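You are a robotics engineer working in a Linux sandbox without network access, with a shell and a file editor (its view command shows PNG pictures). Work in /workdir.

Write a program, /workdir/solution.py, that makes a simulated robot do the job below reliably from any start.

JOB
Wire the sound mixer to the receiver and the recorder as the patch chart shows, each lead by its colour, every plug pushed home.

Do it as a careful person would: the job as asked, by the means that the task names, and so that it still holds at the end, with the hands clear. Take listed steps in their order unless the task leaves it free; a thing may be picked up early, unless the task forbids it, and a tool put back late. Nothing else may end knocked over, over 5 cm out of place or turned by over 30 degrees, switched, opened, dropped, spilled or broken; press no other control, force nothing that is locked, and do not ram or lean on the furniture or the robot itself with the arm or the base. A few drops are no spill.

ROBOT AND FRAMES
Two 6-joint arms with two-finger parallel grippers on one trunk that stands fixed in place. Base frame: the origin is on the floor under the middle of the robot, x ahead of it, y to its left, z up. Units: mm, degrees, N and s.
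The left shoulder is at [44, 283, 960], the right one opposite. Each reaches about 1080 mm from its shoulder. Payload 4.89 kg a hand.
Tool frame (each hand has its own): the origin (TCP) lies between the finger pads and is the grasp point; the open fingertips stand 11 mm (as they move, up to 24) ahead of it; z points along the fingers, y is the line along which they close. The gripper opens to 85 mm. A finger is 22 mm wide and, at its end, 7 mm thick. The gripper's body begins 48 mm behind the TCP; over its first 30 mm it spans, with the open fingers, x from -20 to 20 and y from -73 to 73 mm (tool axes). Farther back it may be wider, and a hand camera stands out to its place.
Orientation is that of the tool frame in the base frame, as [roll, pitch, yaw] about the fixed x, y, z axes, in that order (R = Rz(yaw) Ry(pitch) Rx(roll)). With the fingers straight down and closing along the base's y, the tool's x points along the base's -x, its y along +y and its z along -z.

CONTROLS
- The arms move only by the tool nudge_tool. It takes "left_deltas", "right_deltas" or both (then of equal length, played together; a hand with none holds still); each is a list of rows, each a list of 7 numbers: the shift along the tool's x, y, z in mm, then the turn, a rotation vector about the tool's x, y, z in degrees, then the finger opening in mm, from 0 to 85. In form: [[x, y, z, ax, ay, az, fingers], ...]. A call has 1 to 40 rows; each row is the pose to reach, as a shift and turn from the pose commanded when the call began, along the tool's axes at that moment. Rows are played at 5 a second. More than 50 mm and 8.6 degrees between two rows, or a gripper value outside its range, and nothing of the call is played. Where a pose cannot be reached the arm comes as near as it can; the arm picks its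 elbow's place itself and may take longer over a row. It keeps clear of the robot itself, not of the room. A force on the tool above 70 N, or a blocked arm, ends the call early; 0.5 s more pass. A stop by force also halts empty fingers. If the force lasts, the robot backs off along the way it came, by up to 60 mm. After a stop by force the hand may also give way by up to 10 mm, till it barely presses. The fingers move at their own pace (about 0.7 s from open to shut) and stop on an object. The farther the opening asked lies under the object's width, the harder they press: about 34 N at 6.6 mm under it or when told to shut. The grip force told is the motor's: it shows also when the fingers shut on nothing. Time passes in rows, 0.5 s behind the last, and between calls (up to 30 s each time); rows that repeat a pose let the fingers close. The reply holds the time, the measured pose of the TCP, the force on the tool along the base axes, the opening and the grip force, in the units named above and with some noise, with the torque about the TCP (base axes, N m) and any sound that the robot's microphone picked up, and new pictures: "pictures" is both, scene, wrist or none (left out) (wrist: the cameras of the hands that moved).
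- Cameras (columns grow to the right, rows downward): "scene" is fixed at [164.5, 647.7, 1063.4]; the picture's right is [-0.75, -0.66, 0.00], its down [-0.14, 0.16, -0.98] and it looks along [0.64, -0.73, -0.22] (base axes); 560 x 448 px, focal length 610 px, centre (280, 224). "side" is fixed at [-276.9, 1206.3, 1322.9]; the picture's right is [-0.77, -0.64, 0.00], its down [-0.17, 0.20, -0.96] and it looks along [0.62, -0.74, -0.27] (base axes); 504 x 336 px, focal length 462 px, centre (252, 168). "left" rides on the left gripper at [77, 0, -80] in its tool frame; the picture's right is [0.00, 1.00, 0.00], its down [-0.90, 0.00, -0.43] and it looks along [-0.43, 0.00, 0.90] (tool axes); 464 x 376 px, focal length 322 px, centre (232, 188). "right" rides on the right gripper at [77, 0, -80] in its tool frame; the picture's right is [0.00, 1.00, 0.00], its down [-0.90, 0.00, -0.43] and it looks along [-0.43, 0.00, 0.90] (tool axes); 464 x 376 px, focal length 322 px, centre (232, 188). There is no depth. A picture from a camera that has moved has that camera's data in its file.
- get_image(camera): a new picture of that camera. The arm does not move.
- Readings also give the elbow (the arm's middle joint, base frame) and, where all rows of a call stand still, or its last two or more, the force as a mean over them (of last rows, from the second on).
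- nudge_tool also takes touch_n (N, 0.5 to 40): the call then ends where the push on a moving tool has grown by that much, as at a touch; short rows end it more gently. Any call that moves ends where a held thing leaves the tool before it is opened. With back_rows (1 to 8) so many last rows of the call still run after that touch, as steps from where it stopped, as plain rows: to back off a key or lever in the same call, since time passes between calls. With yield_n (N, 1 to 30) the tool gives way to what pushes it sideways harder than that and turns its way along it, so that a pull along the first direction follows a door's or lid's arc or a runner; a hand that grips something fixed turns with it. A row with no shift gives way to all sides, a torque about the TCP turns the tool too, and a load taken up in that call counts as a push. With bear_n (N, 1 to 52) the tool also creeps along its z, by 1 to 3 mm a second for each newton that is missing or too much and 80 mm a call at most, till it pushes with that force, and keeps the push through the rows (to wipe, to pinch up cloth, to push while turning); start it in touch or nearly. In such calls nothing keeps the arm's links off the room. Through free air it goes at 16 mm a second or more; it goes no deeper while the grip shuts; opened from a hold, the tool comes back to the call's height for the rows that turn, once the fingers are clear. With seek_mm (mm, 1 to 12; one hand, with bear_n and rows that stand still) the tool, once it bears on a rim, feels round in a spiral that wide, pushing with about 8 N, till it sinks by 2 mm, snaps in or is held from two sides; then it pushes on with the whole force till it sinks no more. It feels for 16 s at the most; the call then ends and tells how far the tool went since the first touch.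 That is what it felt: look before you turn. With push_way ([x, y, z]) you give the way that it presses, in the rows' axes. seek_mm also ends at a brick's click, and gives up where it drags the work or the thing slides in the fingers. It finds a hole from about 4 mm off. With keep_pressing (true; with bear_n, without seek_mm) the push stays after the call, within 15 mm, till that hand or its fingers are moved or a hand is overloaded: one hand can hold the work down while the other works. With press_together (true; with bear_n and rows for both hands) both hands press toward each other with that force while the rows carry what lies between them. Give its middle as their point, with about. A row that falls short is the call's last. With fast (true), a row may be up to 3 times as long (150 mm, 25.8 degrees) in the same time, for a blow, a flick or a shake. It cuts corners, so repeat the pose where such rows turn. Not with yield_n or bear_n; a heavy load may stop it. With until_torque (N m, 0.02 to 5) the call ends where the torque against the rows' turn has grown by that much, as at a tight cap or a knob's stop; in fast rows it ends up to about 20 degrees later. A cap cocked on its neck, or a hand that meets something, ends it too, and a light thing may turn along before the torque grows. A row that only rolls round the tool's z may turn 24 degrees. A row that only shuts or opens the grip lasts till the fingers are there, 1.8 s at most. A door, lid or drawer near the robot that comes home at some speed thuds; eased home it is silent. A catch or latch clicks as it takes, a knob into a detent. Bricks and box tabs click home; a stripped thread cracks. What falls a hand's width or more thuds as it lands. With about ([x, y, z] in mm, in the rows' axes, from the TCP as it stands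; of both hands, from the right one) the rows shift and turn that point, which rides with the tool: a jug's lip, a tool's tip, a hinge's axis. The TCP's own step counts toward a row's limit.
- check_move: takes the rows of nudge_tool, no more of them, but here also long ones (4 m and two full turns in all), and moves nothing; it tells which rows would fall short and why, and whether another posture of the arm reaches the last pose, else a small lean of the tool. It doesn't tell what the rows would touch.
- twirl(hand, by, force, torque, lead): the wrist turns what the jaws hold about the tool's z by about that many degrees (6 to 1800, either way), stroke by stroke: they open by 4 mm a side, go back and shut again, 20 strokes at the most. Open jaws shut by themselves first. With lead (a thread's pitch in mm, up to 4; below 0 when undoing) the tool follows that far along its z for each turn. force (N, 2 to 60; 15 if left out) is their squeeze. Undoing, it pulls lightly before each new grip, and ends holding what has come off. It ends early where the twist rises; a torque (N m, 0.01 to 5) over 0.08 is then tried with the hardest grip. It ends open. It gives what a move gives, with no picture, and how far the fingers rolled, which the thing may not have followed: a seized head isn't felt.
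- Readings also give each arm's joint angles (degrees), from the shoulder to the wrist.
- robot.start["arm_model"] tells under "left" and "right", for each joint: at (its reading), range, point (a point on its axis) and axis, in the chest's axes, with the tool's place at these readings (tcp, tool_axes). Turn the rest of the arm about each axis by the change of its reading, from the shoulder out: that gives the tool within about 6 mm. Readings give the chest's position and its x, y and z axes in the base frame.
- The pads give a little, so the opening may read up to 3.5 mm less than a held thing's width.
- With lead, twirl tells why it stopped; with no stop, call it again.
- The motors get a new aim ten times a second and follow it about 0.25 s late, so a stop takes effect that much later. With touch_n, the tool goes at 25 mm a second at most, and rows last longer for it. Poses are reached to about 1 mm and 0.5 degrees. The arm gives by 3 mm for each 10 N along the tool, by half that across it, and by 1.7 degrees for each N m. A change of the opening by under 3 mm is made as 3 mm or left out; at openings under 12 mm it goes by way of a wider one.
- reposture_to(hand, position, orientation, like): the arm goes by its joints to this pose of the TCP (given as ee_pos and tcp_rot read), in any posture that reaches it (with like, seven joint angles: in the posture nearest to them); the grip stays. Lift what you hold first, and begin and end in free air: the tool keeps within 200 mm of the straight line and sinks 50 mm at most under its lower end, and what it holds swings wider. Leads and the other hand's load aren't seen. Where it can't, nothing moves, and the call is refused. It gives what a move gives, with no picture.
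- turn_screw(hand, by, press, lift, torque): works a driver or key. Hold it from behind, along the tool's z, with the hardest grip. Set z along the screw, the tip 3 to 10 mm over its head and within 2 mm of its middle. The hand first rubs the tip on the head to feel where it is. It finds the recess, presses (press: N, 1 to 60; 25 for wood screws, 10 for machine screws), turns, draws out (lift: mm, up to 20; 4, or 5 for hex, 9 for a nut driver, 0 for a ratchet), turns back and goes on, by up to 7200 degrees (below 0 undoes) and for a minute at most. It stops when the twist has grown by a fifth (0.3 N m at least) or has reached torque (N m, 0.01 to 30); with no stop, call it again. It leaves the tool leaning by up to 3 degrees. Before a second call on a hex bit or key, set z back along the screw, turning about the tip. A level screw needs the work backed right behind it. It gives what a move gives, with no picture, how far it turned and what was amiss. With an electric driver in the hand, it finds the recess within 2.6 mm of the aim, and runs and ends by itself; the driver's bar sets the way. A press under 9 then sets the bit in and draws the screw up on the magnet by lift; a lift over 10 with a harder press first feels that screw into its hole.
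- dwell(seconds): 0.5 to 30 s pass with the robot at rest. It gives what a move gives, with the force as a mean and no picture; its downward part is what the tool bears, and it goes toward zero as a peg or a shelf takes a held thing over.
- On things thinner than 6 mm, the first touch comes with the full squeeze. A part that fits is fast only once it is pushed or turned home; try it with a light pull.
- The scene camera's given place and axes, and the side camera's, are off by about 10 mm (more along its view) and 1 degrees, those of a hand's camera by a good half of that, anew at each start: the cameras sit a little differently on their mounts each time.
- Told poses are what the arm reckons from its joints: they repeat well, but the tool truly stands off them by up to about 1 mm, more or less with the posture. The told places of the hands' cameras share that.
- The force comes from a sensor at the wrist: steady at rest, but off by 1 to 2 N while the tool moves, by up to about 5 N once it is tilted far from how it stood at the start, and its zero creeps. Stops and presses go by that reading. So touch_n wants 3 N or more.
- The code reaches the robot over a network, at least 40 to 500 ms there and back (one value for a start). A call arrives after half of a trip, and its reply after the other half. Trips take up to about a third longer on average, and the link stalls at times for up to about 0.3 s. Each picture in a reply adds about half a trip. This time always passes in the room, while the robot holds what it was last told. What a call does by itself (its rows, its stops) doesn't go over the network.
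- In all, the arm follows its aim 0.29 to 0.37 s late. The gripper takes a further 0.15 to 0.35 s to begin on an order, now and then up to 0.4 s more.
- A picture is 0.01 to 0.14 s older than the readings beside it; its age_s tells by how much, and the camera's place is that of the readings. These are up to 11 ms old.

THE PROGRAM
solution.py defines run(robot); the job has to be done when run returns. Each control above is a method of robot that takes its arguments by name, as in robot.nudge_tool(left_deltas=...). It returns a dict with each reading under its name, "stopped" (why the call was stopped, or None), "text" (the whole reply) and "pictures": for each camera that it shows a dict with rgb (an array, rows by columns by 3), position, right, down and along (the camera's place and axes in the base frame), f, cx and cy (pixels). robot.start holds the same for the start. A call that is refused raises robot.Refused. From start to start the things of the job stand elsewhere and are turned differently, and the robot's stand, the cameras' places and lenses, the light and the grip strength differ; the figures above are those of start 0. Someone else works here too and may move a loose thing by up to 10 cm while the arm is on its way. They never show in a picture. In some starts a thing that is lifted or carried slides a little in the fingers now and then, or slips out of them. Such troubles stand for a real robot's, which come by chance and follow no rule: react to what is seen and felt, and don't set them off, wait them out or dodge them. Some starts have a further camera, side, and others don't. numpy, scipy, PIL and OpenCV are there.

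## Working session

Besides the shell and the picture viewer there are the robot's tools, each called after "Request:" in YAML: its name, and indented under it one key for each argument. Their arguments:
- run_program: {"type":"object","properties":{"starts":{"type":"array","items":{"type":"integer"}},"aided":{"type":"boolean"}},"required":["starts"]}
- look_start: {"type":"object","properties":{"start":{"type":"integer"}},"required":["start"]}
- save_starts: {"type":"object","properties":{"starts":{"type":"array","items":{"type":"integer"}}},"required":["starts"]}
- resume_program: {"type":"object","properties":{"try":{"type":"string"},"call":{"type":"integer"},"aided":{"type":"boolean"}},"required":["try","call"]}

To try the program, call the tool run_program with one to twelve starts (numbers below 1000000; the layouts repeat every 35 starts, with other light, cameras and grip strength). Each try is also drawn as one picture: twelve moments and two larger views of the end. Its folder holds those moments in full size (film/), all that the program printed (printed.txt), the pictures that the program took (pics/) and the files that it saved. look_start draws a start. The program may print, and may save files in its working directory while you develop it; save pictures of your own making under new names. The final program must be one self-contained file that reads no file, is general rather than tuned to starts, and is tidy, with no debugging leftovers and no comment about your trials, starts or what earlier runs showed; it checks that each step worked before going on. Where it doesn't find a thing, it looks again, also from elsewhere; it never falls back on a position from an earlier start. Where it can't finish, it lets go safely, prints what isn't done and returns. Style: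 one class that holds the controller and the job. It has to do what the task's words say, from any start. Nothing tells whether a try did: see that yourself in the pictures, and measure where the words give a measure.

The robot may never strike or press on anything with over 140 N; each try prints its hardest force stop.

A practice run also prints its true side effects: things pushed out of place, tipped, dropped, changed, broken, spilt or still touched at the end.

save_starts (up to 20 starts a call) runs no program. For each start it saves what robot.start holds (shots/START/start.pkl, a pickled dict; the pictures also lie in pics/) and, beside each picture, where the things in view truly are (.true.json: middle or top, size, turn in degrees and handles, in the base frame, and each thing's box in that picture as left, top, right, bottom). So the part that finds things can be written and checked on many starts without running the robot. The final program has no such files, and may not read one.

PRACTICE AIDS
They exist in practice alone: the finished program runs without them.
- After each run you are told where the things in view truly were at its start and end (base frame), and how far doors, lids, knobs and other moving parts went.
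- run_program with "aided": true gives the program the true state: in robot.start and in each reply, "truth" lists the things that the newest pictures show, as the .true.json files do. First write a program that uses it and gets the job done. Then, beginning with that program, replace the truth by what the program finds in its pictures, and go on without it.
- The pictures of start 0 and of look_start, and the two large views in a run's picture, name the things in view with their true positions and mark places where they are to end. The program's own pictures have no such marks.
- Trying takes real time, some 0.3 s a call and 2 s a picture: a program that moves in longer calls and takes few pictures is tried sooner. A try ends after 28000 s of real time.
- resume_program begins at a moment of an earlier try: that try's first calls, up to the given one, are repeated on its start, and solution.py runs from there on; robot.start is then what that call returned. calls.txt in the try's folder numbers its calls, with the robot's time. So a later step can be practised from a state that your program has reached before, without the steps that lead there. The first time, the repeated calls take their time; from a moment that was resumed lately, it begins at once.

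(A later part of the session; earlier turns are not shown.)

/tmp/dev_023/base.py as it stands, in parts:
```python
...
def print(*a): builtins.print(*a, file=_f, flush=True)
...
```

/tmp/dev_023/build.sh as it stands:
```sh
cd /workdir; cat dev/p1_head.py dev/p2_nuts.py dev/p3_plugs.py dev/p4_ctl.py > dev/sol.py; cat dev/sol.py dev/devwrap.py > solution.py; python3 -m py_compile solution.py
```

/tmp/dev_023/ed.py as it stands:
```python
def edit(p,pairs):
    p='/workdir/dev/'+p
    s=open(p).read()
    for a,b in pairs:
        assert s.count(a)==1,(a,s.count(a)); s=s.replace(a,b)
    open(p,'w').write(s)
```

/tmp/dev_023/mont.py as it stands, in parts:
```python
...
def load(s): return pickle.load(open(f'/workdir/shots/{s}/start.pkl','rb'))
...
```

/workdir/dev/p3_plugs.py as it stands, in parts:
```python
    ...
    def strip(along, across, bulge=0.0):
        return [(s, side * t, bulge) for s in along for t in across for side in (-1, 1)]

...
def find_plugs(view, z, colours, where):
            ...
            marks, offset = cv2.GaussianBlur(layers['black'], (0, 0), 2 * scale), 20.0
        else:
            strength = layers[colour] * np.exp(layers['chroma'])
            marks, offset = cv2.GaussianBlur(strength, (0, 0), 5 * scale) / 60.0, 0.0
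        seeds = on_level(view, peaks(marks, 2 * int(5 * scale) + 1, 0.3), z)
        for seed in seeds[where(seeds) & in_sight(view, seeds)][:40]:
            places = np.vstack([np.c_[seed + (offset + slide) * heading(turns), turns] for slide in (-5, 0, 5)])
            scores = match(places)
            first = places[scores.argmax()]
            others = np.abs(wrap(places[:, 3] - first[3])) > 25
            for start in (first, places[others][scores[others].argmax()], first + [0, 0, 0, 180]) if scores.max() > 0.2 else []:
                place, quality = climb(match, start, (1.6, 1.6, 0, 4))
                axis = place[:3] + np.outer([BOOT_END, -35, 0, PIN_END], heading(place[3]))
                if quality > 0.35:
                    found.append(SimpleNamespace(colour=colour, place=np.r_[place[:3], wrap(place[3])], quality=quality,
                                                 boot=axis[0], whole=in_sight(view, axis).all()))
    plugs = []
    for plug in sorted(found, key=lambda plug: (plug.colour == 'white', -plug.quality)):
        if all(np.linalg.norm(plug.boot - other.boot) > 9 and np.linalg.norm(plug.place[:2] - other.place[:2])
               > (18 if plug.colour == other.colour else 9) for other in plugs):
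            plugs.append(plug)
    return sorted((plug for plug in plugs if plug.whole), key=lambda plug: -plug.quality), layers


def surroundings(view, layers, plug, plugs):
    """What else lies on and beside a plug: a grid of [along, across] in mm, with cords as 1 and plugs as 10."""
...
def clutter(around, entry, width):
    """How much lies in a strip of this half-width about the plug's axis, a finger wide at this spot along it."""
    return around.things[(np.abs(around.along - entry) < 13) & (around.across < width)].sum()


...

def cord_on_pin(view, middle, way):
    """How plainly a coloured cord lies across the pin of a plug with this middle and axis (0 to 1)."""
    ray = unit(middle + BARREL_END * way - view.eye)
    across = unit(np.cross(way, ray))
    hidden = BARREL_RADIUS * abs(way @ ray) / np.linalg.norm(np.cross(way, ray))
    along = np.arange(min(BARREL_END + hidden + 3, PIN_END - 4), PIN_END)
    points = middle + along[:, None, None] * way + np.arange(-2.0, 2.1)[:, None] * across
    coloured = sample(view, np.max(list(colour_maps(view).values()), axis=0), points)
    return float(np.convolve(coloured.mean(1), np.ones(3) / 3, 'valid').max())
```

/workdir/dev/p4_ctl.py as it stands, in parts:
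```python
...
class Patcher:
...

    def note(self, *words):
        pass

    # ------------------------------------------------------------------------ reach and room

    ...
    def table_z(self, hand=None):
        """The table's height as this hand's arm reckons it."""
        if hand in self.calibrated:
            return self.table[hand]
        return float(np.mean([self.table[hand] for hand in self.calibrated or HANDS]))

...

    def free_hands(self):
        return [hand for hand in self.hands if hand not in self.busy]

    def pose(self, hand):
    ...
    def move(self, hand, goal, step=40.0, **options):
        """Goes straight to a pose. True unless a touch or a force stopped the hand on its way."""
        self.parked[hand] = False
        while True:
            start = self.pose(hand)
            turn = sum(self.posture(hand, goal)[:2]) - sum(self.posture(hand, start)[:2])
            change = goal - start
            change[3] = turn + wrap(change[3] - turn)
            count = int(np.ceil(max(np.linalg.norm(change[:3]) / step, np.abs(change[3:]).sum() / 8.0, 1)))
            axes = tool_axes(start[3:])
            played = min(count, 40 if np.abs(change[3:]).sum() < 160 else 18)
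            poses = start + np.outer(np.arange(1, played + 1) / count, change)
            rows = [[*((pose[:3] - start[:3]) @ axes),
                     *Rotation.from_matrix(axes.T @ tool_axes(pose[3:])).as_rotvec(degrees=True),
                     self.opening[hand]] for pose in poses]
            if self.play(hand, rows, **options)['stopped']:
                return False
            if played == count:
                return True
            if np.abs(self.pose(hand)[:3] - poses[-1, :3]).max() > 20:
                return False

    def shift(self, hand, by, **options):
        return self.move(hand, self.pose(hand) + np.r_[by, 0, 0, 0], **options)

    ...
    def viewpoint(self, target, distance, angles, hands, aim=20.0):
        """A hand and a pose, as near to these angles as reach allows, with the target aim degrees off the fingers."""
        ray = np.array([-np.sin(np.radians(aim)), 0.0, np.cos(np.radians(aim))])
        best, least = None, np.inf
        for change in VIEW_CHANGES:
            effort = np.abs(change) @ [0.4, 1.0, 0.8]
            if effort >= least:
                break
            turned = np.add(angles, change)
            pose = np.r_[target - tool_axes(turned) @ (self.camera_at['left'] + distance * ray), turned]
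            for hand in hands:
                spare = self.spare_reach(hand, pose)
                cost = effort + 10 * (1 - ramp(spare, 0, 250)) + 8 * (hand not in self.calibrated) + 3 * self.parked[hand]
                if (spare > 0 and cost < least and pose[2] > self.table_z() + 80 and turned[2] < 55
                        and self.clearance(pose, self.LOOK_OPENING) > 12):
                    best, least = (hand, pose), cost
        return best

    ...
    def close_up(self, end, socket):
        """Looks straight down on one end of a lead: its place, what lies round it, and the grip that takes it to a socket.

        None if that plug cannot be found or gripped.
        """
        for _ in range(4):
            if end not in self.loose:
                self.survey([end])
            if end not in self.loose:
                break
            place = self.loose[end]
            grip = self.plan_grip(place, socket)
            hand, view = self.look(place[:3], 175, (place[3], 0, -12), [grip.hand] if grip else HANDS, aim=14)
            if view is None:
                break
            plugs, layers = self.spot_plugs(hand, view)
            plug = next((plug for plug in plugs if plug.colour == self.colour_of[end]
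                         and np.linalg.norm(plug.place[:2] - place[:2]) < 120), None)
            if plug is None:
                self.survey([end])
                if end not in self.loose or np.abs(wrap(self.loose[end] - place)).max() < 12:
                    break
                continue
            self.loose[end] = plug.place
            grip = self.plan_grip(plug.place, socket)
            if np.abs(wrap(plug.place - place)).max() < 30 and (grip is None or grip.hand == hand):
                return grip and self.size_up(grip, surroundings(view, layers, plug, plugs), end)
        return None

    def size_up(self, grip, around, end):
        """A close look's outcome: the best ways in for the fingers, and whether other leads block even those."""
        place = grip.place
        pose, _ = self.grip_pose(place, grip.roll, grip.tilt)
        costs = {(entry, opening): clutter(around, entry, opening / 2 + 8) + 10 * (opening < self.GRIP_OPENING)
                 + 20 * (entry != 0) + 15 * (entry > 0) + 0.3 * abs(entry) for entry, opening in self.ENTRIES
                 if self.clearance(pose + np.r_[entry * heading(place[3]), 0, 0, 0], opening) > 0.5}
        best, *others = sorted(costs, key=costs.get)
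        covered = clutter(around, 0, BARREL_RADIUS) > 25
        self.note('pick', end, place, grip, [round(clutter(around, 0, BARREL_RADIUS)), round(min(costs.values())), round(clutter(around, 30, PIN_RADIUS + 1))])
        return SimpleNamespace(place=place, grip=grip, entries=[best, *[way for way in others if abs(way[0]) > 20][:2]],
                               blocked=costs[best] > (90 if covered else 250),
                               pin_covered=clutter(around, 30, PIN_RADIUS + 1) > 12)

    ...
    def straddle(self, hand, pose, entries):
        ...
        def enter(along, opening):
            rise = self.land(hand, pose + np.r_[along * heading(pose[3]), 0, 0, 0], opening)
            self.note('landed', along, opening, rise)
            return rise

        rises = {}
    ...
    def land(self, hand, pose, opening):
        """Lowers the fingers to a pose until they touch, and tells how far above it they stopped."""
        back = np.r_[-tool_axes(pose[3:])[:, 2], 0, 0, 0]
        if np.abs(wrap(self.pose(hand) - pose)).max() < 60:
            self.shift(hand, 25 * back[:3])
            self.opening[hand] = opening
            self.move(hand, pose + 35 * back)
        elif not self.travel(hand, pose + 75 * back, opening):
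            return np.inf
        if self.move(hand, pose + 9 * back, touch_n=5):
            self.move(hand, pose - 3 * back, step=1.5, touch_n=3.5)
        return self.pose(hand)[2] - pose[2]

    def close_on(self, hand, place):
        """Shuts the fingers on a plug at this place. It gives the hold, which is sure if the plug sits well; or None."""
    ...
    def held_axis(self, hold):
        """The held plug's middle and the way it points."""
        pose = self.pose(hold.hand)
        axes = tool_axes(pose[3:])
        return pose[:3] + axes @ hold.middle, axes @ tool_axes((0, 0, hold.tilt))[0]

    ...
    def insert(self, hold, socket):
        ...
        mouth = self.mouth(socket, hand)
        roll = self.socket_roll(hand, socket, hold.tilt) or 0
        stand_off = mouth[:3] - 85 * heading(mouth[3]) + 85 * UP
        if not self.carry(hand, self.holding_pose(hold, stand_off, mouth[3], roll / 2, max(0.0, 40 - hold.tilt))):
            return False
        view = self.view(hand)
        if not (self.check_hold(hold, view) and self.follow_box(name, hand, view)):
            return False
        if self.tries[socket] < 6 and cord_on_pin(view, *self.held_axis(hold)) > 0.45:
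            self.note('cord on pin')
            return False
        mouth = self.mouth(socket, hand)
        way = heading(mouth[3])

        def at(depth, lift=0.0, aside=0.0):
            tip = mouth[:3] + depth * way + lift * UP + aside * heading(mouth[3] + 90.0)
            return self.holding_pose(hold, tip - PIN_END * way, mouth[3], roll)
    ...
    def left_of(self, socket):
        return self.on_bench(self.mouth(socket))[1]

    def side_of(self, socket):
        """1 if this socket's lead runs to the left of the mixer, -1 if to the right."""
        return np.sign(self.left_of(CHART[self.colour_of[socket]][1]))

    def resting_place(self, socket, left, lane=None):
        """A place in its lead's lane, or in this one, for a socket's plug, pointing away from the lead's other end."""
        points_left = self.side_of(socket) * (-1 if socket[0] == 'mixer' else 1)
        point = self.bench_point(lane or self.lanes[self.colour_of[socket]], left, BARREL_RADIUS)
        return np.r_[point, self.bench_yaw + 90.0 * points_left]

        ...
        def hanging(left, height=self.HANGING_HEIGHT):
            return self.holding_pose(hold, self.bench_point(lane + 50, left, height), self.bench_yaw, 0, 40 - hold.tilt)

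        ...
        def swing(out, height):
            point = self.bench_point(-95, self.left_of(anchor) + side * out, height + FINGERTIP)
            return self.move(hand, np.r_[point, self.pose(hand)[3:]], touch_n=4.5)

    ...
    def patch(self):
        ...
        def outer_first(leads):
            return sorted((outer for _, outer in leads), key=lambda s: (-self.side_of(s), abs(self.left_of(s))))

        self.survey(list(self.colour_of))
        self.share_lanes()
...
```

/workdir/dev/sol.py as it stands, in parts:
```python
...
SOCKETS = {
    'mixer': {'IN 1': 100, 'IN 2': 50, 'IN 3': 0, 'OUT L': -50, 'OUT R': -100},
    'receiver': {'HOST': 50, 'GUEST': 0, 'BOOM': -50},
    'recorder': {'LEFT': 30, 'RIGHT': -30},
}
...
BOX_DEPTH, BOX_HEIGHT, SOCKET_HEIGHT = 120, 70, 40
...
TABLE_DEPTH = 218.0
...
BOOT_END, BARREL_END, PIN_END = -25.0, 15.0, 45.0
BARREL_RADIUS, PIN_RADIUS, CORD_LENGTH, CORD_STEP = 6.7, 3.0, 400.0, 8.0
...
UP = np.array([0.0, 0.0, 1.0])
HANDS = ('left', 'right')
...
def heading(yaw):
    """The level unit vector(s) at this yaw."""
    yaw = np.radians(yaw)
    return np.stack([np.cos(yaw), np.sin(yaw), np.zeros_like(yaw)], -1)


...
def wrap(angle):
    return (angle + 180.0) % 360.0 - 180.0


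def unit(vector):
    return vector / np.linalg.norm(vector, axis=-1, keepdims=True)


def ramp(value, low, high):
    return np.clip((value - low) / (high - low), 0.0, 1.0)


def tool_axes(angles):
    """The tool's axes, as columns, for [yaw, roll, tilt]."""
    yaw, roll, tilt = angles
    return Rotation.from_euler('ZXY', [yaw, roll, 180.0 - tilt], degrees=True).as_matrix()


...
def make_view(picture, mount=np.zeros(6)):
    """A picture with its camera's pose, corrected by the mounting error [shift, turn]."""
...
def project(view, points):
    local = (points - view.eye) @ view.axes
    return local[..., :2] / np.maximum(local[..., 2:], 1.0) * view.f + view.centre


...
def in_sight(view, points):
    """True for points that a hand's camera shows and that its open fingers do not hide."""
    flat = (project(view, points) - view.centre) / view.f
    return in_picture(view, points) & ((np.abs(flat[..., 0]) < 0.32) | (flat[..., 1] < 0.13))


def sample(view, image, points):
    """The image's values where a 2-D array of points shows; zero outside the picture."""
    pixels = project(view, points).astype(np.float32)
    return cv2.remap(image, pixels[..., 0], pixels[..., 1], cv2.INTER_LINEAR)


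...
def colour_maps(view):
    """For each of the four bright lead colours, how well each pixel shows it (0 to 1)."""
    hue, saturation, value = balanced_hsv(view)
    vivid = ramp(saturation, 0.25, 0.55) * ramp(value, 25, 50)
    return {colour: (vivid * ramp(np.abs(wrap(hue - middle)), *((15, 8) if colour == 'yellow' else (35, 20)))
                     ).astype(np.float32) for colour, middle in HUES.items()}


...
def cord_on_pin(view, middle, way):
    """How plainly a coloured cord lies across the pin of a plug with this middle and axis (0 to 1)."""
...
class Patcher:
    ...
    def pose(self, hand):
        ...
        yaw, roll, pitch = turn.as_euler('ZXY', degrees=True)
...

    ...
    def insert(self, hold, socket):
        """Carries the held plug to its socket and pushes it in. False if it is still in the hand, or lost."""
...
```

View /workdir/dev/o.png

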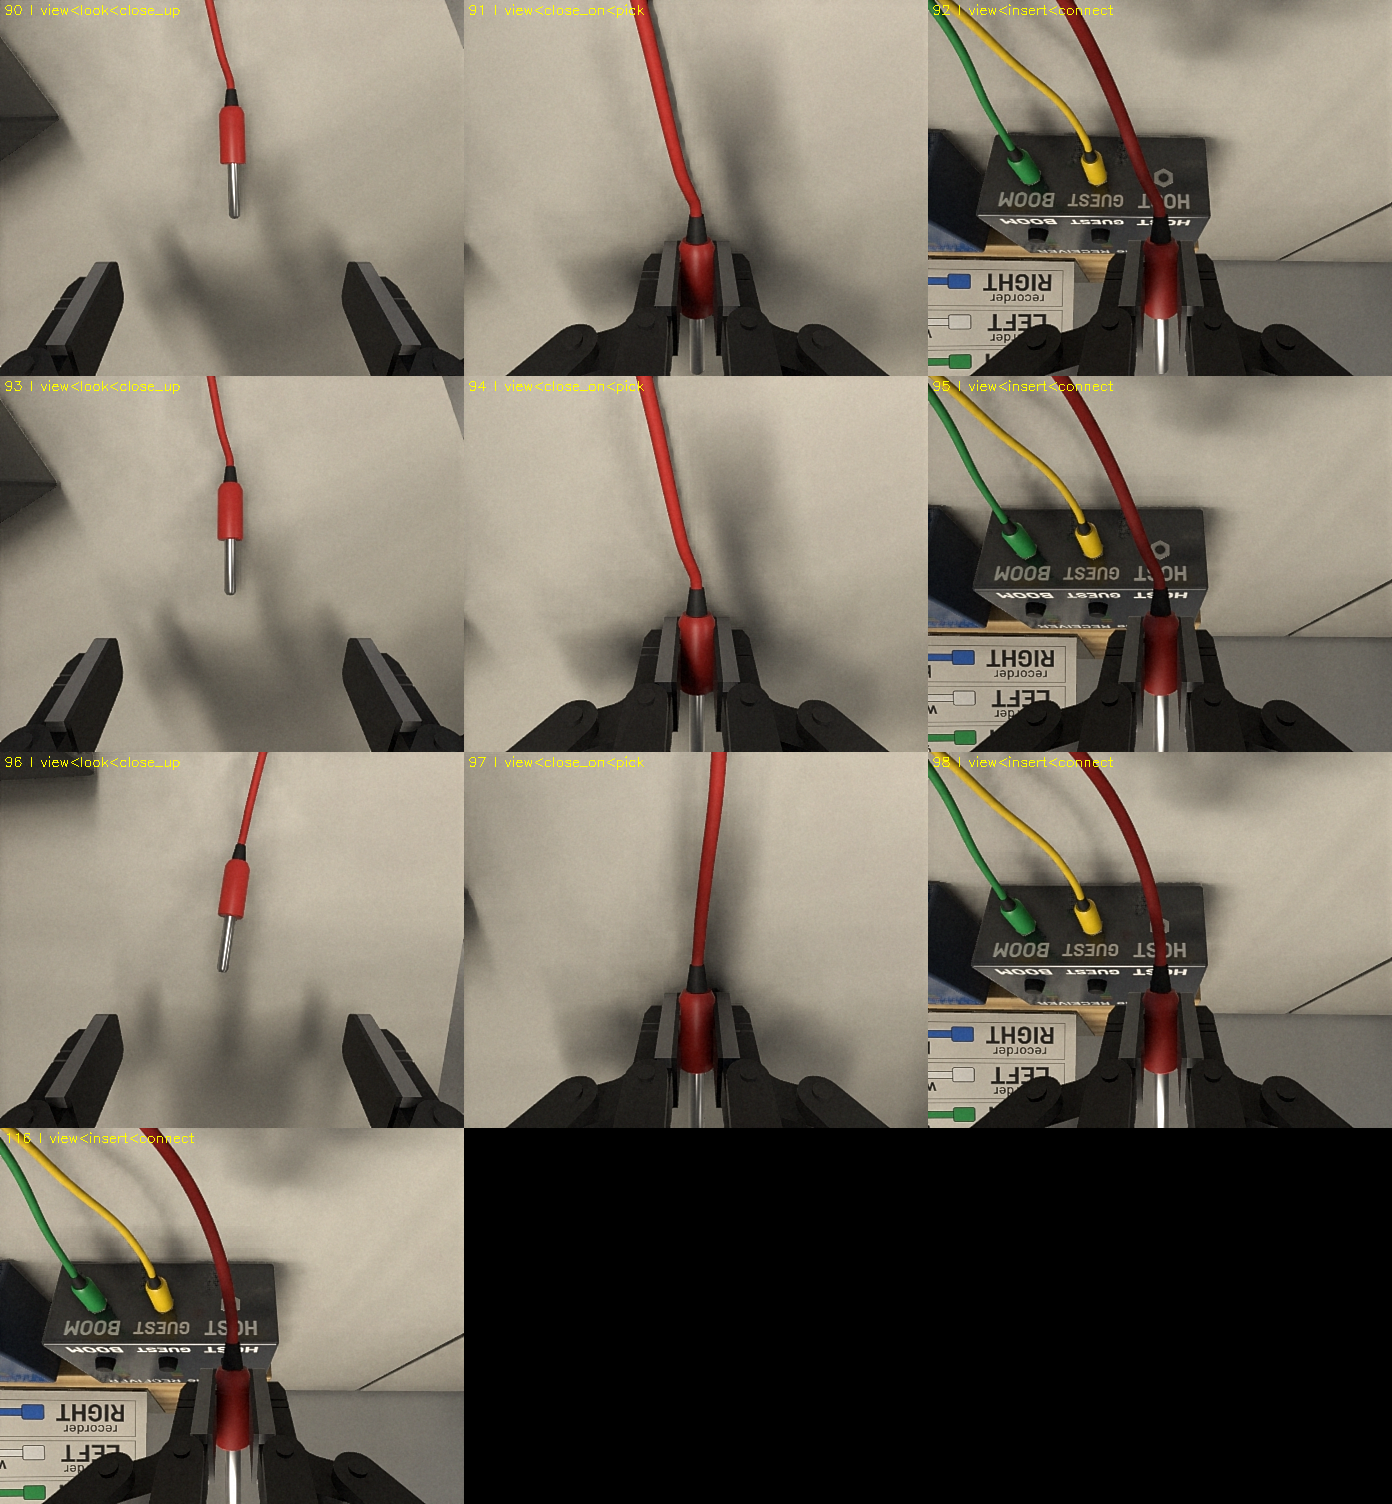

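View /workdir/start0/pics/000_scene.png

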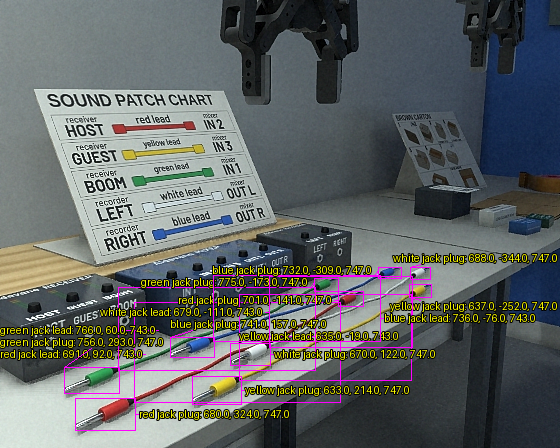

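```bash
cd /workdir; cat dev/pincord.py; cat > dev/x2.py <<'E'
import sys, pickle, numpy as np, cv2
sys.path.insert(0,'dev')
from sol import *
from types import SimpleNamespace as NS
np.set_printoptions(precision=2, suppress=True, linewidth=200)
run=sys.argv[1]; idx=[int(i) for i in sys.argv[2].split(',')]
D=pickle.load(open(f'runs/{run}/pics.pkl','rb'))
tiles=[]
for i in idx:
    P=D['pics'][i]; p=dict(P['pic']); p['rgb']=cv2.imdecode(p.pop('png'),1)
    v=make_view(p,P['mount']); h=NS(**P['hold']); pose=P['pose']; ax=tool_axes(pose[3:])
    mid,way=pose[:3]+ax@h.middle, ax@tool_axes((0,0,h.tilt))[0]
    print(i,h.middle,h.tilt,h.roll,cord_on_pin(v,mid,way),P['width'])
    ray = unit(mid + BARREL_END * way - v.eye); across = unit(np.cross(way, ray))
    hidden = BARREL_RADIUS * abs(way @ ray) / np.linalg.norm(np.cross(way, ray))
    along = np.arange(min(BARREL_END + hidden + 3, PIN_END - 4), PIN_END)
    pts = mid + along[:, None, None] * way + np.arange(-2.0, 2.1)[:, None] * across
    cm=colour_maps(v)
    for c in cm: print(c, sample(v,cm[c],pts).mean(1))
    im=cv2.resize(p['rgb'][176:376,152:312],None,fx=3,fy=3,interpolation=cv2.INTER_CUBIC).copy()
    for s in (-25,-15,15,along[0],45):
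        u=(project(v,mid+s*way)-[152,176])*3
        cv2.circle(im,(int(u[0]),int(u[1])),3,(0,255,255),-1)
    tiles.append(im[:,:,::-1])
cv2.imwrite('dev/o.png',np.hstack(tiles))
E
python3 dev/x2.py 025_start286 92,116,124,88
```

```text
import sys,glob,pickle,cv2,numpy as np
sys.path.insert(0,'dev')
import sol as S
from sheet import sheet
out=[]
for d in sorted(sum([glob.glob(f'runs/{p}*') for p in sys.argv[1:]],[])):
    try: D=pickle.load(open(d+'/pics.pkl','rb'))
    except Exception: continue
    for i,p in enumerate(D['pics']):
        if 'insert' not in p['who'] or not p.get('hold') or not 12<p['width']<15.5: continue
        pic=dict(p['pic']); pic['rgb']=cv2.imdecode(pic['png'],1)
        v=S.make_view(pic,p['mount']); h=p['hold']; ax=S.tool_axes(p['pose'][3:])
        mid=p['pose'][:3]+ax@h['middle']; way=ax@S.tool_axes((0,0,h['tilt']))[0]
        across=S.unit(np.cross(way,v.eye-mid)); up=np.cross(across,way)
        along=np.arange(22.,45.,1.)
        pts=mid+along[:,None,None]*way+np.array([-2.,-1,0,1,2])[None,:,None]*across+1.5*up*np.sign(up@(v.eye-mid))
        m=S.colour_maps(v); c=np.max(list(m.values()),0)
        val=S.sample(v,c,pts)
        score=S.cord_on_pin(v,mid,way)
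        out.append((score,d[5:],i,round(p['pose'][5]-h['tilt']),pic['rgb'][180:376,132:332,::-1].copy()))
out.sort(key=lambda o:-o[0])
print(len(out),np.percentile([o[0] for o in out],[50,80,90,95,99]))
for o in out[:30]: print(round(float(o[0]),2),o[1:4])
sheet([o[4] for o in out[:24]],'dev/o.png',8,1.1,[f'{o[0]:.2f} {o[1][4:]} {o[2]}' for o in out[:24]])
92 [-0.11 -0.   17.79] -0.20000030461528695 -0.09999939076516438 0.4873145520687103 13.9
red [0.64 0.58 0.23 0.   0.   0.   0.   0.   0.   0.   0.   0.   0.   0.   0.   0.   0.   0.   0.   0.   0.  ]
yellow [0. 0. 0. 0. 0. 0. 0. 0. 0. 0. 0. 0. 0. 0. 0. 0. 0. 0. 0. 0. 0.]
green [0. 0. 0. 0. 0. 0. 0. 0. 0. 0. 0. 0. 0. 0. 0. 0. 0. 0. 0. 0. 0.]
blue [0. 0. 0. 0. 0. 0. 0. 0. 0. 0. 0. 0. 0. 0. 0. 0. 0. 0. 0. 0. 0.]
116 [-0.1   0.   18.49] -0.20000274156586784 -0.2999981722806336 0.999974509080251 13.9
red [1.   1.   1.   1.   1.   0.66 0.01 0.   0.   0.   0.   0.   0.   0.   0.   0.   0.   0.   0.   0.   0.  ]
yellow [0. 0. 0. 0. 0. 0. 0. 0. 0. 0. 0. 0. 0. 0. 0. 0. 0. 0. 0. 0. 0.]
green [0. 0. 0. 0. 0. 0. 0. 0. 0. 0. 0. 0. 0. 0. 0. 0. 0. 0. 0. 0. 0.]
blue [0. 0. 0. 0. 0. 0. 0. 0. 0. 0. 0. 0. 0. 0. 0. 0. 0. 0. 0. 0. 0.]
124 [-0.4   0.   17.89] -0.10000137079123306 0.2999995430698295 0.0 13.9
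red [0. 0. 0. 0. 0. 0. 0. 0. 0. 0. 0. 0. 0. 0. 0. 0. 0. 0. 0. 0. 0.]
yellow [0. 0. 0. 0. 0. 0. 0. 0. 0. 0. 0. 0. 0. 0. 0. 0. 0. 0. 0. 0. 0.]
green [0. 0. 0. 0. 0. 0. 0. 0. 0. 0. 0. 0. 0. 0. 0. 0. 0. 0. 0. 0. 0.]
blue [0. 0. 0. 0. 0. 0. 0. 0. 0. 0. 0. 0. 0. 0. 0. 0. 0. 0. 0. 0. 0.]
88 [-0.34  0.   17.89] 0.19999999999998863 0.0 0.0 13.5
red [0. 0. 0. 0. 0. 0. 0. 0. 0. 0. 0. 0. 0. 0. 0. 0. 0. 0. 0. 0. 0.]
yellow [0. 0. 0. 0. 0. 0. 0. 0. 0. 0. 0. 0. 0. 0. 0. 0. 0. 0. 0. 0. 0.]
green [0. 0. 0. 0. 0. 0. 0. 0. 0. 0. 0. 0. 0. 0. 0. 0. 0. 0. 0. 0. 0.]
blue [0. 0. 0. 0. 0. 0. 0. 0. 0. 0. 0. 0. 0. 0. 0. 0. 0. 0. 0. 0. 0.]
```

View /workdir/dev/o.png

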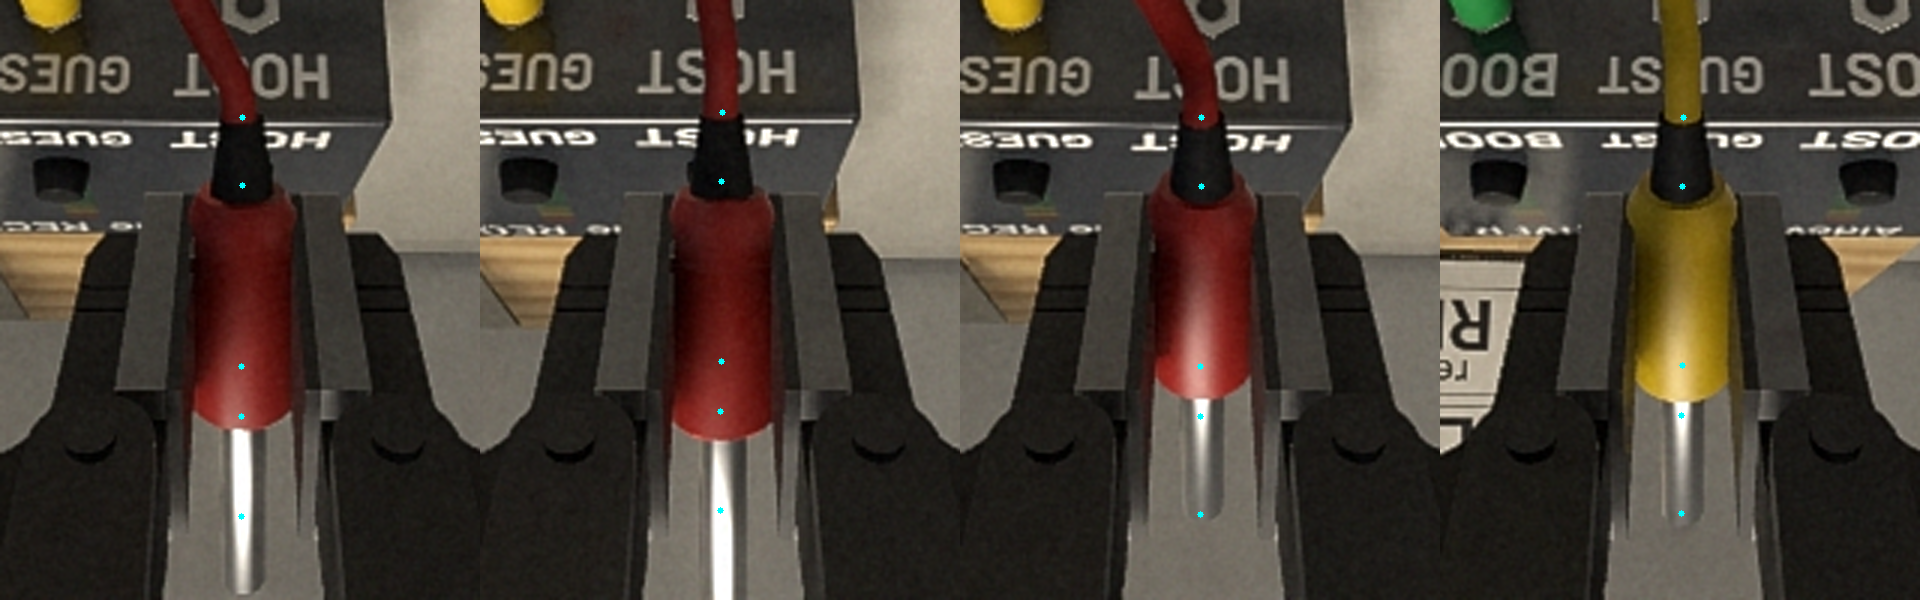

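```bash
cd /workdir; cat dev/ed.py; cp -r dev /tmp/dev_025; awk 'length>120{print FILENAME":"FNR": "length": "$0}' dev/p1_head.py dev/p2_nuts.py dev/p3_plugs.py dev/p4_ctl.py | grep -v "self.note"; grep -n "self.note" dev/p4_ctl.py | cut -c1-150; cat dev/lg.py | head -40
```

```text
def edit(p,pairs):
    p='/workdir/dev/'+p
    s=open(p).read()
    for a,b in pairs:
        assert s.count(a)==1,(a,s.count(a)); s=s.replace(a,b)
    open(p,'w').write(s)
dev/p1_head.py:47: 131: VIEW_CHANGES = sorted(product((0, 25, -25, 50, -50, 90, -90, 135, -135, 180), (0, 10, -10, 20, -20, 30, -30), (0, 10, 20, 30, 40)),
dev/p2_nuts.py:92: 147:             scores = cv2.matchTemplate(band + np.float32(0.01) * (np.arange(band.shape[1]) % 2).astype(np.float32), label, cv2.TM_CCOEFF_NORMED)[0]
dev/p3_plugs.py:129: 128:             for start in (first, places[others][scores[others].argmax()], first + [0, 0, 0, 180]) if scores.max() > 0.2 else []:
dev/p4_ctl.py:106: 122:         """The hand's least distance from the boxes, the plugs in them (but one), the chart, the table and a busy hand."""
dev/p4_ctl.py:140: 124:         point = np.array([*place[:2], self.table_z(hand) + SOCKET_HEIGHT]) + SOCKETS[name][label] * heading(place[2] + 90.0)
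dev/p4_ctl.py:247: 122:                 cost = effort + 10 * (1 - ramp(spare, 0, 250)) + 8 * (hand not in self.calibrated) + 3 * self.parked[hand]
dev/p4_ctl.py:255: 125:         while choice := self.viewpoint(target, distance, angles, [hand for hand in self.free_hands() if hand in hands], aim):
dev/p4_ctl.py:504: 123:         """Looks straight down on one end of a lead: its place, what lies round it, and the grip that takes it to a socket.
dev/p4_ctl.py:608: 121:         """Shuts the fingers on a plug at this place. It gives the hold, which is sure if the plug sits well; or None."""
dev/p4_ctl.py:826: 125:         """Takes one end of a lead to a place, or as near it as reach allows. It gives the hand that still holds it there."""
dev/p4_ctl.py:842: 121:             target = self.resting_place(end, left + 15 * np.sin(np.radians(place[3] - self.bench_yaw)), 40 - TABLE_DEPTH)
dev/p4_ctl.py:856: 124:         """Draws each lead to its own side, the hindmost first. Where one drags another back, both hands pull them apart."""
dev/p4_ctl.py:895: 136:             if self.move(hand, hanging(lefts[-1]), step=20) and self.move(hand, hanging(self.left_of(inner) + side * 90, 170), step=20):
dev/p4_ctl.py:901: 126:         """Grips the cord that comes from the anchor socket at a free spot far along it. It gives the hand and that length."""
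dev/p4_ctl.py:914: 123:         for spot in sorted(spots, key=lambda spot: 2 * clutter(surroundings(view, layers, spot, []), 0, 17) - spot.length):
dev/p4_ctl.py:933: 122:         side, radius, tail = np.sign(self.left_of(socket) - self.left_of(anchor)), 0.8 * length, CORD_LENGTH + 70 - length
dev/p4_ctl.py:943: 121:         if not (self.shift(hand, 45 * UP, touch_n=4.5) and swing(-back, SOCKET_HEIGHT + np.sqrt(radius ** 2 - back ** 2))
dev/p4_ctl.py:951: 121:         """Raises the open hand beyond a cord's length. Where one hangs on a finger, it turns out of it at a low pose."""
dev/p4_ctl.py:995: 125:             return sorted((inner for inner, _ in leads), key=lambda s: (self.side_of(s), -self.side_of(s) * self.left_of(s)))
352:        self.note('calibration', hand, len(sightings), fit.x, np.percentile(misses, [50, 80, 100]))
375:                    self.note('label', name, self.boxes[name])
386:            self.note('box', name, place, round(quality, 2))
418:        self.note('spotted', [(plug.colour, plug.place.round(1).tolist(), round(plug.quality, 2)) for plug in plugs])
541:        self.note('pick', end, place, grip, [round(clutter(around, 0, BARREL_RADIUS)), round(min(costs.values())), round(clutter(around, 30, PIN_R
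567:            self.note('landed', along, opening, rise)
614:        self.note('closed', slide, hold)
636:        self.note('hold', slide)
686:            self.note('cord on pin')
703:            self.note('entered', (self.pose(hand) - at(0))[:3] @ way)
709:                self.note('pull', self.state[hand + '_wrist_force'] @ way - free_force)
729:            self.note('pushed', 'snap' in self.state['text'], (self.pose(hand) - start)[:3] @ way)
756:        self.note('gaps', gaps)
875:                self.note('again', outer)
893:        self.note('lift', inner, middle, lefts[-1:])
912:        self.note('traced', socket, len(spots))
921:                    self.note('cord', spot, self.pose(grip.hand)[2] - pose[2])
"""lg.py run [from_call to_call]: compact notes, or the full lines for a range of calls"""
import sys,re
L=open(f'/workdir/runs/{sys.argv[1]}/log.txt').read().split('\n')
def short(l):
    l=re.sub(r'np.float64\(([^)]*)\)',r'\1',l); l=re.sub(r'(\.\d)\d{3,}',r'\1',l); l=re.sub(r'namespace|array|hand=|[\'"]','',l); l=re.sub(r' +',' ',l).replace('[ ','[')
    l=re.sub(r'\. ',' ',l).replace('.]',']').replace('#','')
    return l
if len(sys.argv)>2:
    a,b=int(sys.argv[2]),int(sys.argv[3]); c=0
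    for l in L:
        if l[:1].isdigit(): c=int(l.split()[0])
        if a<=c<=b: print(short(l)[:330])
else:
    c=0; pic=''; out=''
    for l in L:
        if l[:1].isdigit():
            c=int(l.split()[0]); m=re.search(r'PIC(\d+)',l)
            if m: pic=m.group(1)
            if 'STOP' in l: out+=f' <STOP@{c}>'
            if 'thud' in l: out+=f' <thud@{c}>'
            continue
        s=short(l).strip(); w=s.split(' ')[0]
        if w in('aim','label','') or not l.startswith('#'): continue
        if w=='spotted':
            out+=f' | see{pic}:'+','.join(f'{m[0][0]}{round(float(m[1]))}/{round(float(m[2]))}/{round(float(m[4]))}({m[5]})' for m in re.findall(r'\((\w+), \[(\S+), (\S+), (\S+), (\S+)\], (\S+)\)',s) if float(m[5])>0.42)
        elif w=='pick':
            m=re.search(r'pick \((.*?)\) \[(.*?)\] \((\w)\w+, roll=(\S+), tilt=(\S+), cost=(\S+),',s)
            out+=f'\n@{c} p{pic} {m[1].split(", ")[1]} [{m[2]}] {m[3]} r{m[4]} t{m[5]} c{m[6]} {s[s.rindex("["):]}' if m else '\n'+s
        elif w=='closed': out+=f' closed{pic} '+s.split()[1]
        elif w=='hold': out+=' h'+s.split()[1]
        elif w=='box': out+=f' box{pic}'+s[s.index('['):]
        elif w in('gaps','calibration','END'): out+=f'\n@{c} p{pic} '+re.sub(r'\(\w+, ([\w ]+)\)',r'\1',s)
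        elif w=='END': out+='\n'+s
        elif w=='seek': out+=' seek '+' '.join(s.split()[1:3])
        else: out+=' '+s[:200].replace('True','T').replace('False','F')
    print(out)
```

```bash
cd /workdir; cat > /tmp/tidy.py <<'E'
import sys; sys.path.insert(0,'/workdir/dev')
from ed import edit
edit('p1_head.py',[
("""VIEW_CHANGES = sorted(product((0, 25, -25, 50, -50, 90, -90, 135, -135, 180), (0, 10, -10, 20, -20, 30, -30), (0, 10, 20, 30, 40)),
                      key=lambda change: np.abs(change) @ [0.4, 1.0, 0.8])
""","""VIEW_EFFORT = np.array([0.4, 1.0, 0.8])
VIEW_CHANGES = sorted(product((0, 25, -25, 50, -50, 90, -90, 135, -135, 180), (0, 10, -10, 20, -20, 30, -30),
                              (0, 10, 20, 30, 40)), key=lambda change: np.abs(change) @ VIEW_EFFORT)
"""),
])
edit('p2_nuts.py',[
("""            scores = cv2.matchTemplate(band + np.float32(0.01) * (np.arange(band.shape[1]) % 2).astype(np.float32), label, cv2.TM_CCOEFF_NORMED)[0]
""","""            band[:, 1::2] += 0.01  # a blank stretch would have no defined correlation
            scores = cv2.matchTemplate(band, label, cv2.TM_CCOEFF_NORMED)[0]
"""),
])
edit('p3_plugs.py',[
("""            first = places[scores.argmax()]
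""","""            if scores.max() <= 0.2:
                continue
            first = places[scores.argmax()]
"""),
("""first + [0, 0, 0, 180]) if scores.max() > 0.2 else []:""","""first + [0, 0, 0, 180]):"""),
("""                    found.append(SimpleNamespace(colour=colour, place=np.r_[place[:3], wrap(place[3])], quality=quality,
                                                 boot=axis[0], whole=in_sight(view, axis).all()))
""","""                    found.append(SimpleNamespace(colour=colour, place=np.r_[place[:3], wrap(place[3])],
                                                 quality=quality, boot=axis[0], whole=in_sight(view, axis).all()))
"""),
('''def cord_on_pin(view, middle, way):
    """How plainly a coloured cord lies across the pin of a plug with this middle and axis (0 to 1)."""''',
'''def colour_on_pin(view, middle, way):
    """How plainly colour shows where this plug's bare pin should (0 to 1): a cord on it, or the barrel askew."""'''),
])
edit('p4_ctl.py',[
('''"""The hand's least distance from the boxes, the plugs in them (but one), the chart, the table and a busy hand."""''',
 '''"""The hand's least distance from the boxes, their plugs (but one), the chart, the table and a busy hand."""'''),
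("""        point = np.array([*place[:2], self.table_z(hand) + SOCKET_HEIGHT]) + SOCKETS[name][label] * heading(place[2] + 90.0)
        return np.r_[point, place[2]]
""","""        middle = np.array([*place[:2], self.table_z(hand) + SOCKET_HEIGHT])
        return np.r_[middle + SOCKETS[name][label] * heading(place[2] + 90.0), place[2]]
"""),
("effort = np.abs(change) @ [0.4, 1.0, 0.8]","effort = np.abs(change) @ VIEW_EFFORT"),
("""                cost = effort + 10 * (1 - ramp(spare, 0, 250)) + 8 * (hand not in self.calibrated) + 3 * self.parked[hand]
""","""                cost = (effort + 10 * (1 - ramp(spare, 0, 250)) + 8 * (hand not in self.calibrated)
                        + 3 * self.parked[hand])
"""),
("""        while choice := self.viewpoint(target, distance, angles, [hand for hand in self.free_hands() if hand in hands], aim):
""","""        while choice := self.viewpoint(target, distance, angles, self.free_hands(hands), aim):
"""),
("""    def free_hands(self):
        return [hand for hand in self.hands if hand not in self.busy]
""","""    def free_hands(self, among=HANDS):
        return [hand for hand in self.hands if hand in among and hand not in self.busy]
"""),
('''"""Looks straight down on one end of a lead: its place, what lies round it, and the grip that takes it to a socket.
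''','''"""Looks straight down on one end of a lead: its place, what lies round it, and its grip for this socket.
'''),
('''"""Shuts the fingers on a plug at this place. It gives the hold, which is sure if the plug sits well; or None."""''',
 '''"""Shuts the fingers on a plug at this place. It gives the hold, sure if the plug sits well; or None."""'''),
('''"""Takes one end of a lead to a place, or as near it as reach allows. It gives the hand that still holds it there."""''',
 '''"""Takes one end of a lead to a place, or as near it as reach allows. It gives the hand that holds it there."""'''),
("""            target = self.resting_place(end, left + 15 * np.sin(np.radians(place[3] - self.bench_yaw)), 40 - TABLE_DEPTH)
""","""            left += 15 * np.sin(np.radians(place[3] - self.bench_yaw))
            target = self.resting_place(end, left, 40 - TABLE_DEPTH)
"""),
('''"""Draws each lead to its own side, the hindmost first. Where one drags another back, both hands pull them apart."""''',
 '''"""Draws each lead to its side, the hindmost first. Where one drags another back, both hands part them."""'''),
("""            if self.move(hand, hanging(lefts[-1]), step=20) and self.move(hand, hanging(self.left_of(inner) + side * 90, 170), step=20):
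""","""            if (self.move(hand, hanging(lefts[-1]), step=20)
                    and self.move(hand, hanging(self.left_of(inner) + side * 90, 170), step=20)):
"""),
('''"""Grips the cord that comes from the anchor socket at a free spot far along it. It gives the hand and that length."""''',
 '''"""Grips the cord from the anchor socket at a free spot far along it. It gives the hand and that length."""'''),
("""        for spot in sorted(spots, key=lambda spot: 2 * clutter(surroundings(view, layers, spot, []), 0, 17) - spot.length):
""","""        spots.sort(key=lambda spot: 2 * clutter(surroundings(view, layers, spot, []), 0, 17) - spot.length)
        for spot in spots:
"""),
("""        side, radius, tail = np.sign(self.left_of(socket) - self.left_of(anchor)), 0.8 * length, CORD_LENGTH + 70 - length
""","""        side = np.sign(self.left_of(socket) - self.left_of(anchor))
        radius, tail = 0.8 * length, CORD_LENGTH + 70 - length
"""),
("""        if not (self.shift(hand, 45 * UP, touch_n=4.5) and swing(-back, SOCKET_HEIGHT + np.sqrt(radius ** 2 - back ** 2))
""","""        if not (self.shift(hand, 45 * UP, touch_n=4.5)
                and swing(-back, SOCKET_HEIGHT + np.sqrt(radius ** 2 - back ** 2))
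"""),
('''"""Raises the open hand beyond a cord's length. Where one hangs on a finger, it turns out of it at a low pose."""''',
 '''"""Raises the open hand beyond a cord's length. Where one hangs on a finger, it turns out of it low down."""'''),
("""            return sorted((inner for inner, _ in leads), key=lambda s: (self.side_of(s), -self.side_of(s) * self.left_of(s)))
""","""            return sorted((inner for inner, _ in leads),
                          key=lambda socket: (self.side_of(socket), -self.side_of(socket) * self.left_of(socket)))
"""),
("""            return sorted((outer for _, outer in leads), key=lambda s: (-self.side_of(s), abs(self.left_of(s))))
""","""            return sorted((outer for _, outer in leads),
                          key=lambda socket: (-self.side_of(socket), abs(self.left_of(socket))))
"""),
("return grip and self.size_up(grip, surroundings(view, layers, plug, plugs), end)",
 "self.dev_end = end\n                return grip and self.size_up(grip, surroundings(view, layers, plug, plugs))"),
("def size_up(self, grip, around, end):","def size_up(self, grip, around):"),
("self.note('pick', end, place,","self.note('pick', self.dev_end, place,"),
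("""            rise = self.land(hand, pose + np.r_[along * heading(pose[3]), 0, 0, 0], opening)
            self.note('landed', along, opening, rise)
            return rise
""","""            self.note('landed', along, opening)
            return self.land(hand, pose + np.r_[along * heading(pose[3]), 0, 0, 0], opening)
"""),
("""        return self.pose(hand)[2] - pose[2]

    def close_on""","""        self.note('rise', self.pose(hand)[2] - pose[2])
        return self.pose(hand)[2] - pose[2]

    def close_on"""),
("""            start = self.pose(hand)
            bearing_now = max(-(self.state[hand + '_wrist_force'] @ way), 5.0) - 5.0
            self.shift(hand, 50 * way, step=2, touch_n=max(force - bearing_now, 5.0))
            self.note('pushed', 'snap' in self.state['text'], (self.pose(hand) - start)[:3] @ way)
""","""            self.dev_start = self.pose(hand)
            pushing = max(-(self.state[hand + '_wrist_force'] @ way), 5.0) - 5.0
            self.shift(hand, 50 * way, step=2, touch_n=max(force - pushing, 5.0))
            self.note('pushed', 'snap' in self.state['text'], (self.pose(hand) - self.dev_start)[:3] @ way)
"""),
("cord_on_pin(view, *self.held_axis(hold))","colour_on_pin(view, *self.held_axis(hold))"),
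])
E
python3 /tmp/tidy.py
cat > dev/final.sh <<'E'
cd /workdir; bash dev/build.sh
python3 - <<'P'
s=open('dev/sol.py').read().replace("    def note(self, *words):\n        pass\n\n","")
s=''.join(l for l in s.splitlines(True) if not l.strip().startswith(('self.note(','self.dev_')))
assert 'note' not in s and 'dev_' not in s
open('solution.py','w').write(s)
print(len(s.splitlines()),'lines; longest',max(map(len,s.splitlines())))
P
python3 -m py_compile solution.py
E
bash dev/final.sh
python3 - <<'E'
# crude unused-name check
import ast,re
src=open('/workdir/solution.py').read(); t=ast.parse(src)
for f in ast.walk(t):
    if isinstance(f,ast.FunctionDef):
        st={n.id for n in ast.walk(f) if isinstance(n,ast.Name) and isinstance(n.ctx,ast.Store)}|{a.arg for a in f.args.args}
        ld={n.id for n in ast.walk(f) if isinstance(n,ast.Name) and isinstance(n.ctx,ast.Load)}
        u=st-ld-{'_','self'}
        if u: print(f.name,'unused',u)
        if len(re.findall(r'\b'+f.name+r'\b',src))<2: print('never called',f.name)
for n in t.body:
    if isinstance(n,ast.Assign):
        for m in ast.walk(n.targets[0]):
            if isinstance(m,ast.Name) and len(re.findall(r'\b'+m.id+r'\b',src))<2: print('unused const',m.id)
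print([a for a in set(re.findall(r'self\.(\w+)',src)) if len(re.findall(r'\b'+a+r'\b',src))<2])
E
```

```text
1517 lines; longest 120
never called __init__
[]
```

```bash
cd /workdir; cat > dev/pitch.py <<'E'
import sys,glob,pickle,cv2,numpy as np,re
sys.path.insert(0,'dev')
import sol as S
out=[]
for d in sorted(sum([glob.glob(f'runs/{p}*') for p in sys.argv[1:]],[])):
    try: D=pickle.load(open(d+'/pics.pkl','rb'))
    except Exception: continue
    L=open(d+'/log.txt').read().split('\n')
    where={int(m.group(1)):k for k,l in enumerate(L) if (m:=re.search(r'PIC(\d+)',l))}
    for i,p in enumerate(D['pics']):
        if 'insert' not in p['who'] or not p.get('hold') or not 12<p['width']<15.5: continue
        h=p['hold']
        if p['pose'][2]>p['table']+90: continue
        notes=[l for l in L[where[i]+1:where.get(i+1,len(L))] if l.startswith('#')]
        ent=[float(l.split()[2]) for l in notes if l.startswith('# entered')]
        pushed=[l.split()[2]=='True' for l in notes if l.startswith('# pushed')]
        if not ent: continue
        pic=dict(p['pic']); pic['rgb']=cv2.imdecode(pic['png'],1)
        v=S.make_view(pic,p['mount']); ax=S.tool_axes(p['pose'][3:])
        mid=p['pose'][:3]+ax@h['middle']; way=ax@S.tool_axes((0,0,h['tilt']))[0]
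        across=S.unit(np.cross(way,v.eye-mid))
        along=np.arange(8.,40.,0.25)
        pts=mid+along[:,None,None]*way+np.array([-2.,-1,0,1,2])[None,:,None]*across
        c=np.max(list(S.colour_maps(v).values()),0)
        val=S.sample(v,c,pts).mean(1)
        if val[:20].mean()<0.5: continue
        edge=along[np.argmax(val<0.4*val[:20].mean())]
        out.append((edge,round(h['tilt']),round(ent[0],1),pushed,d[5:],i))
print(len(out))
for t in (0,10,20,30,40):
    o=[x for x in out if abs(x[1]-t)<=5]
    if not o: continue
    g=[x[0] for x in o if x[3][:1]==[True]]
    print('tilt',t,len(o),'good',len(g),np.percentile(g,[1,10,50,90,99]) if g else '')
    print('  bad',[(float(x[0]),x[2],''.join('TF'[not b] for b in x[3]),x[4].replace('start',''),x[5]) for x in o if x[3][:1]!=[True]])
E
python3 dev/pitch.py 022 023 024 025
```

```text
203
tilt 0 200 good 195 [19.985 20.25  21.25  22.25  23.   ]
  bad [(18.5, 4.9, '', '023_214', 281), (22.25, 11.3, 'FT', '023_223', 62), (20.25, 11.8, 'FF', '024_251', 92), (20.0, 13.0, 'FT', '025_281', 36), (19.0, 8.4, 'FF', '025_286', 117)]
tilt 10 1 good 1 [24.75 24.75 24.75 24.75 24.75]
  bad []
tilt 20 2 good 2 [27.7525 27.775  27.875  27.975  27.9975]
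  bad []
```

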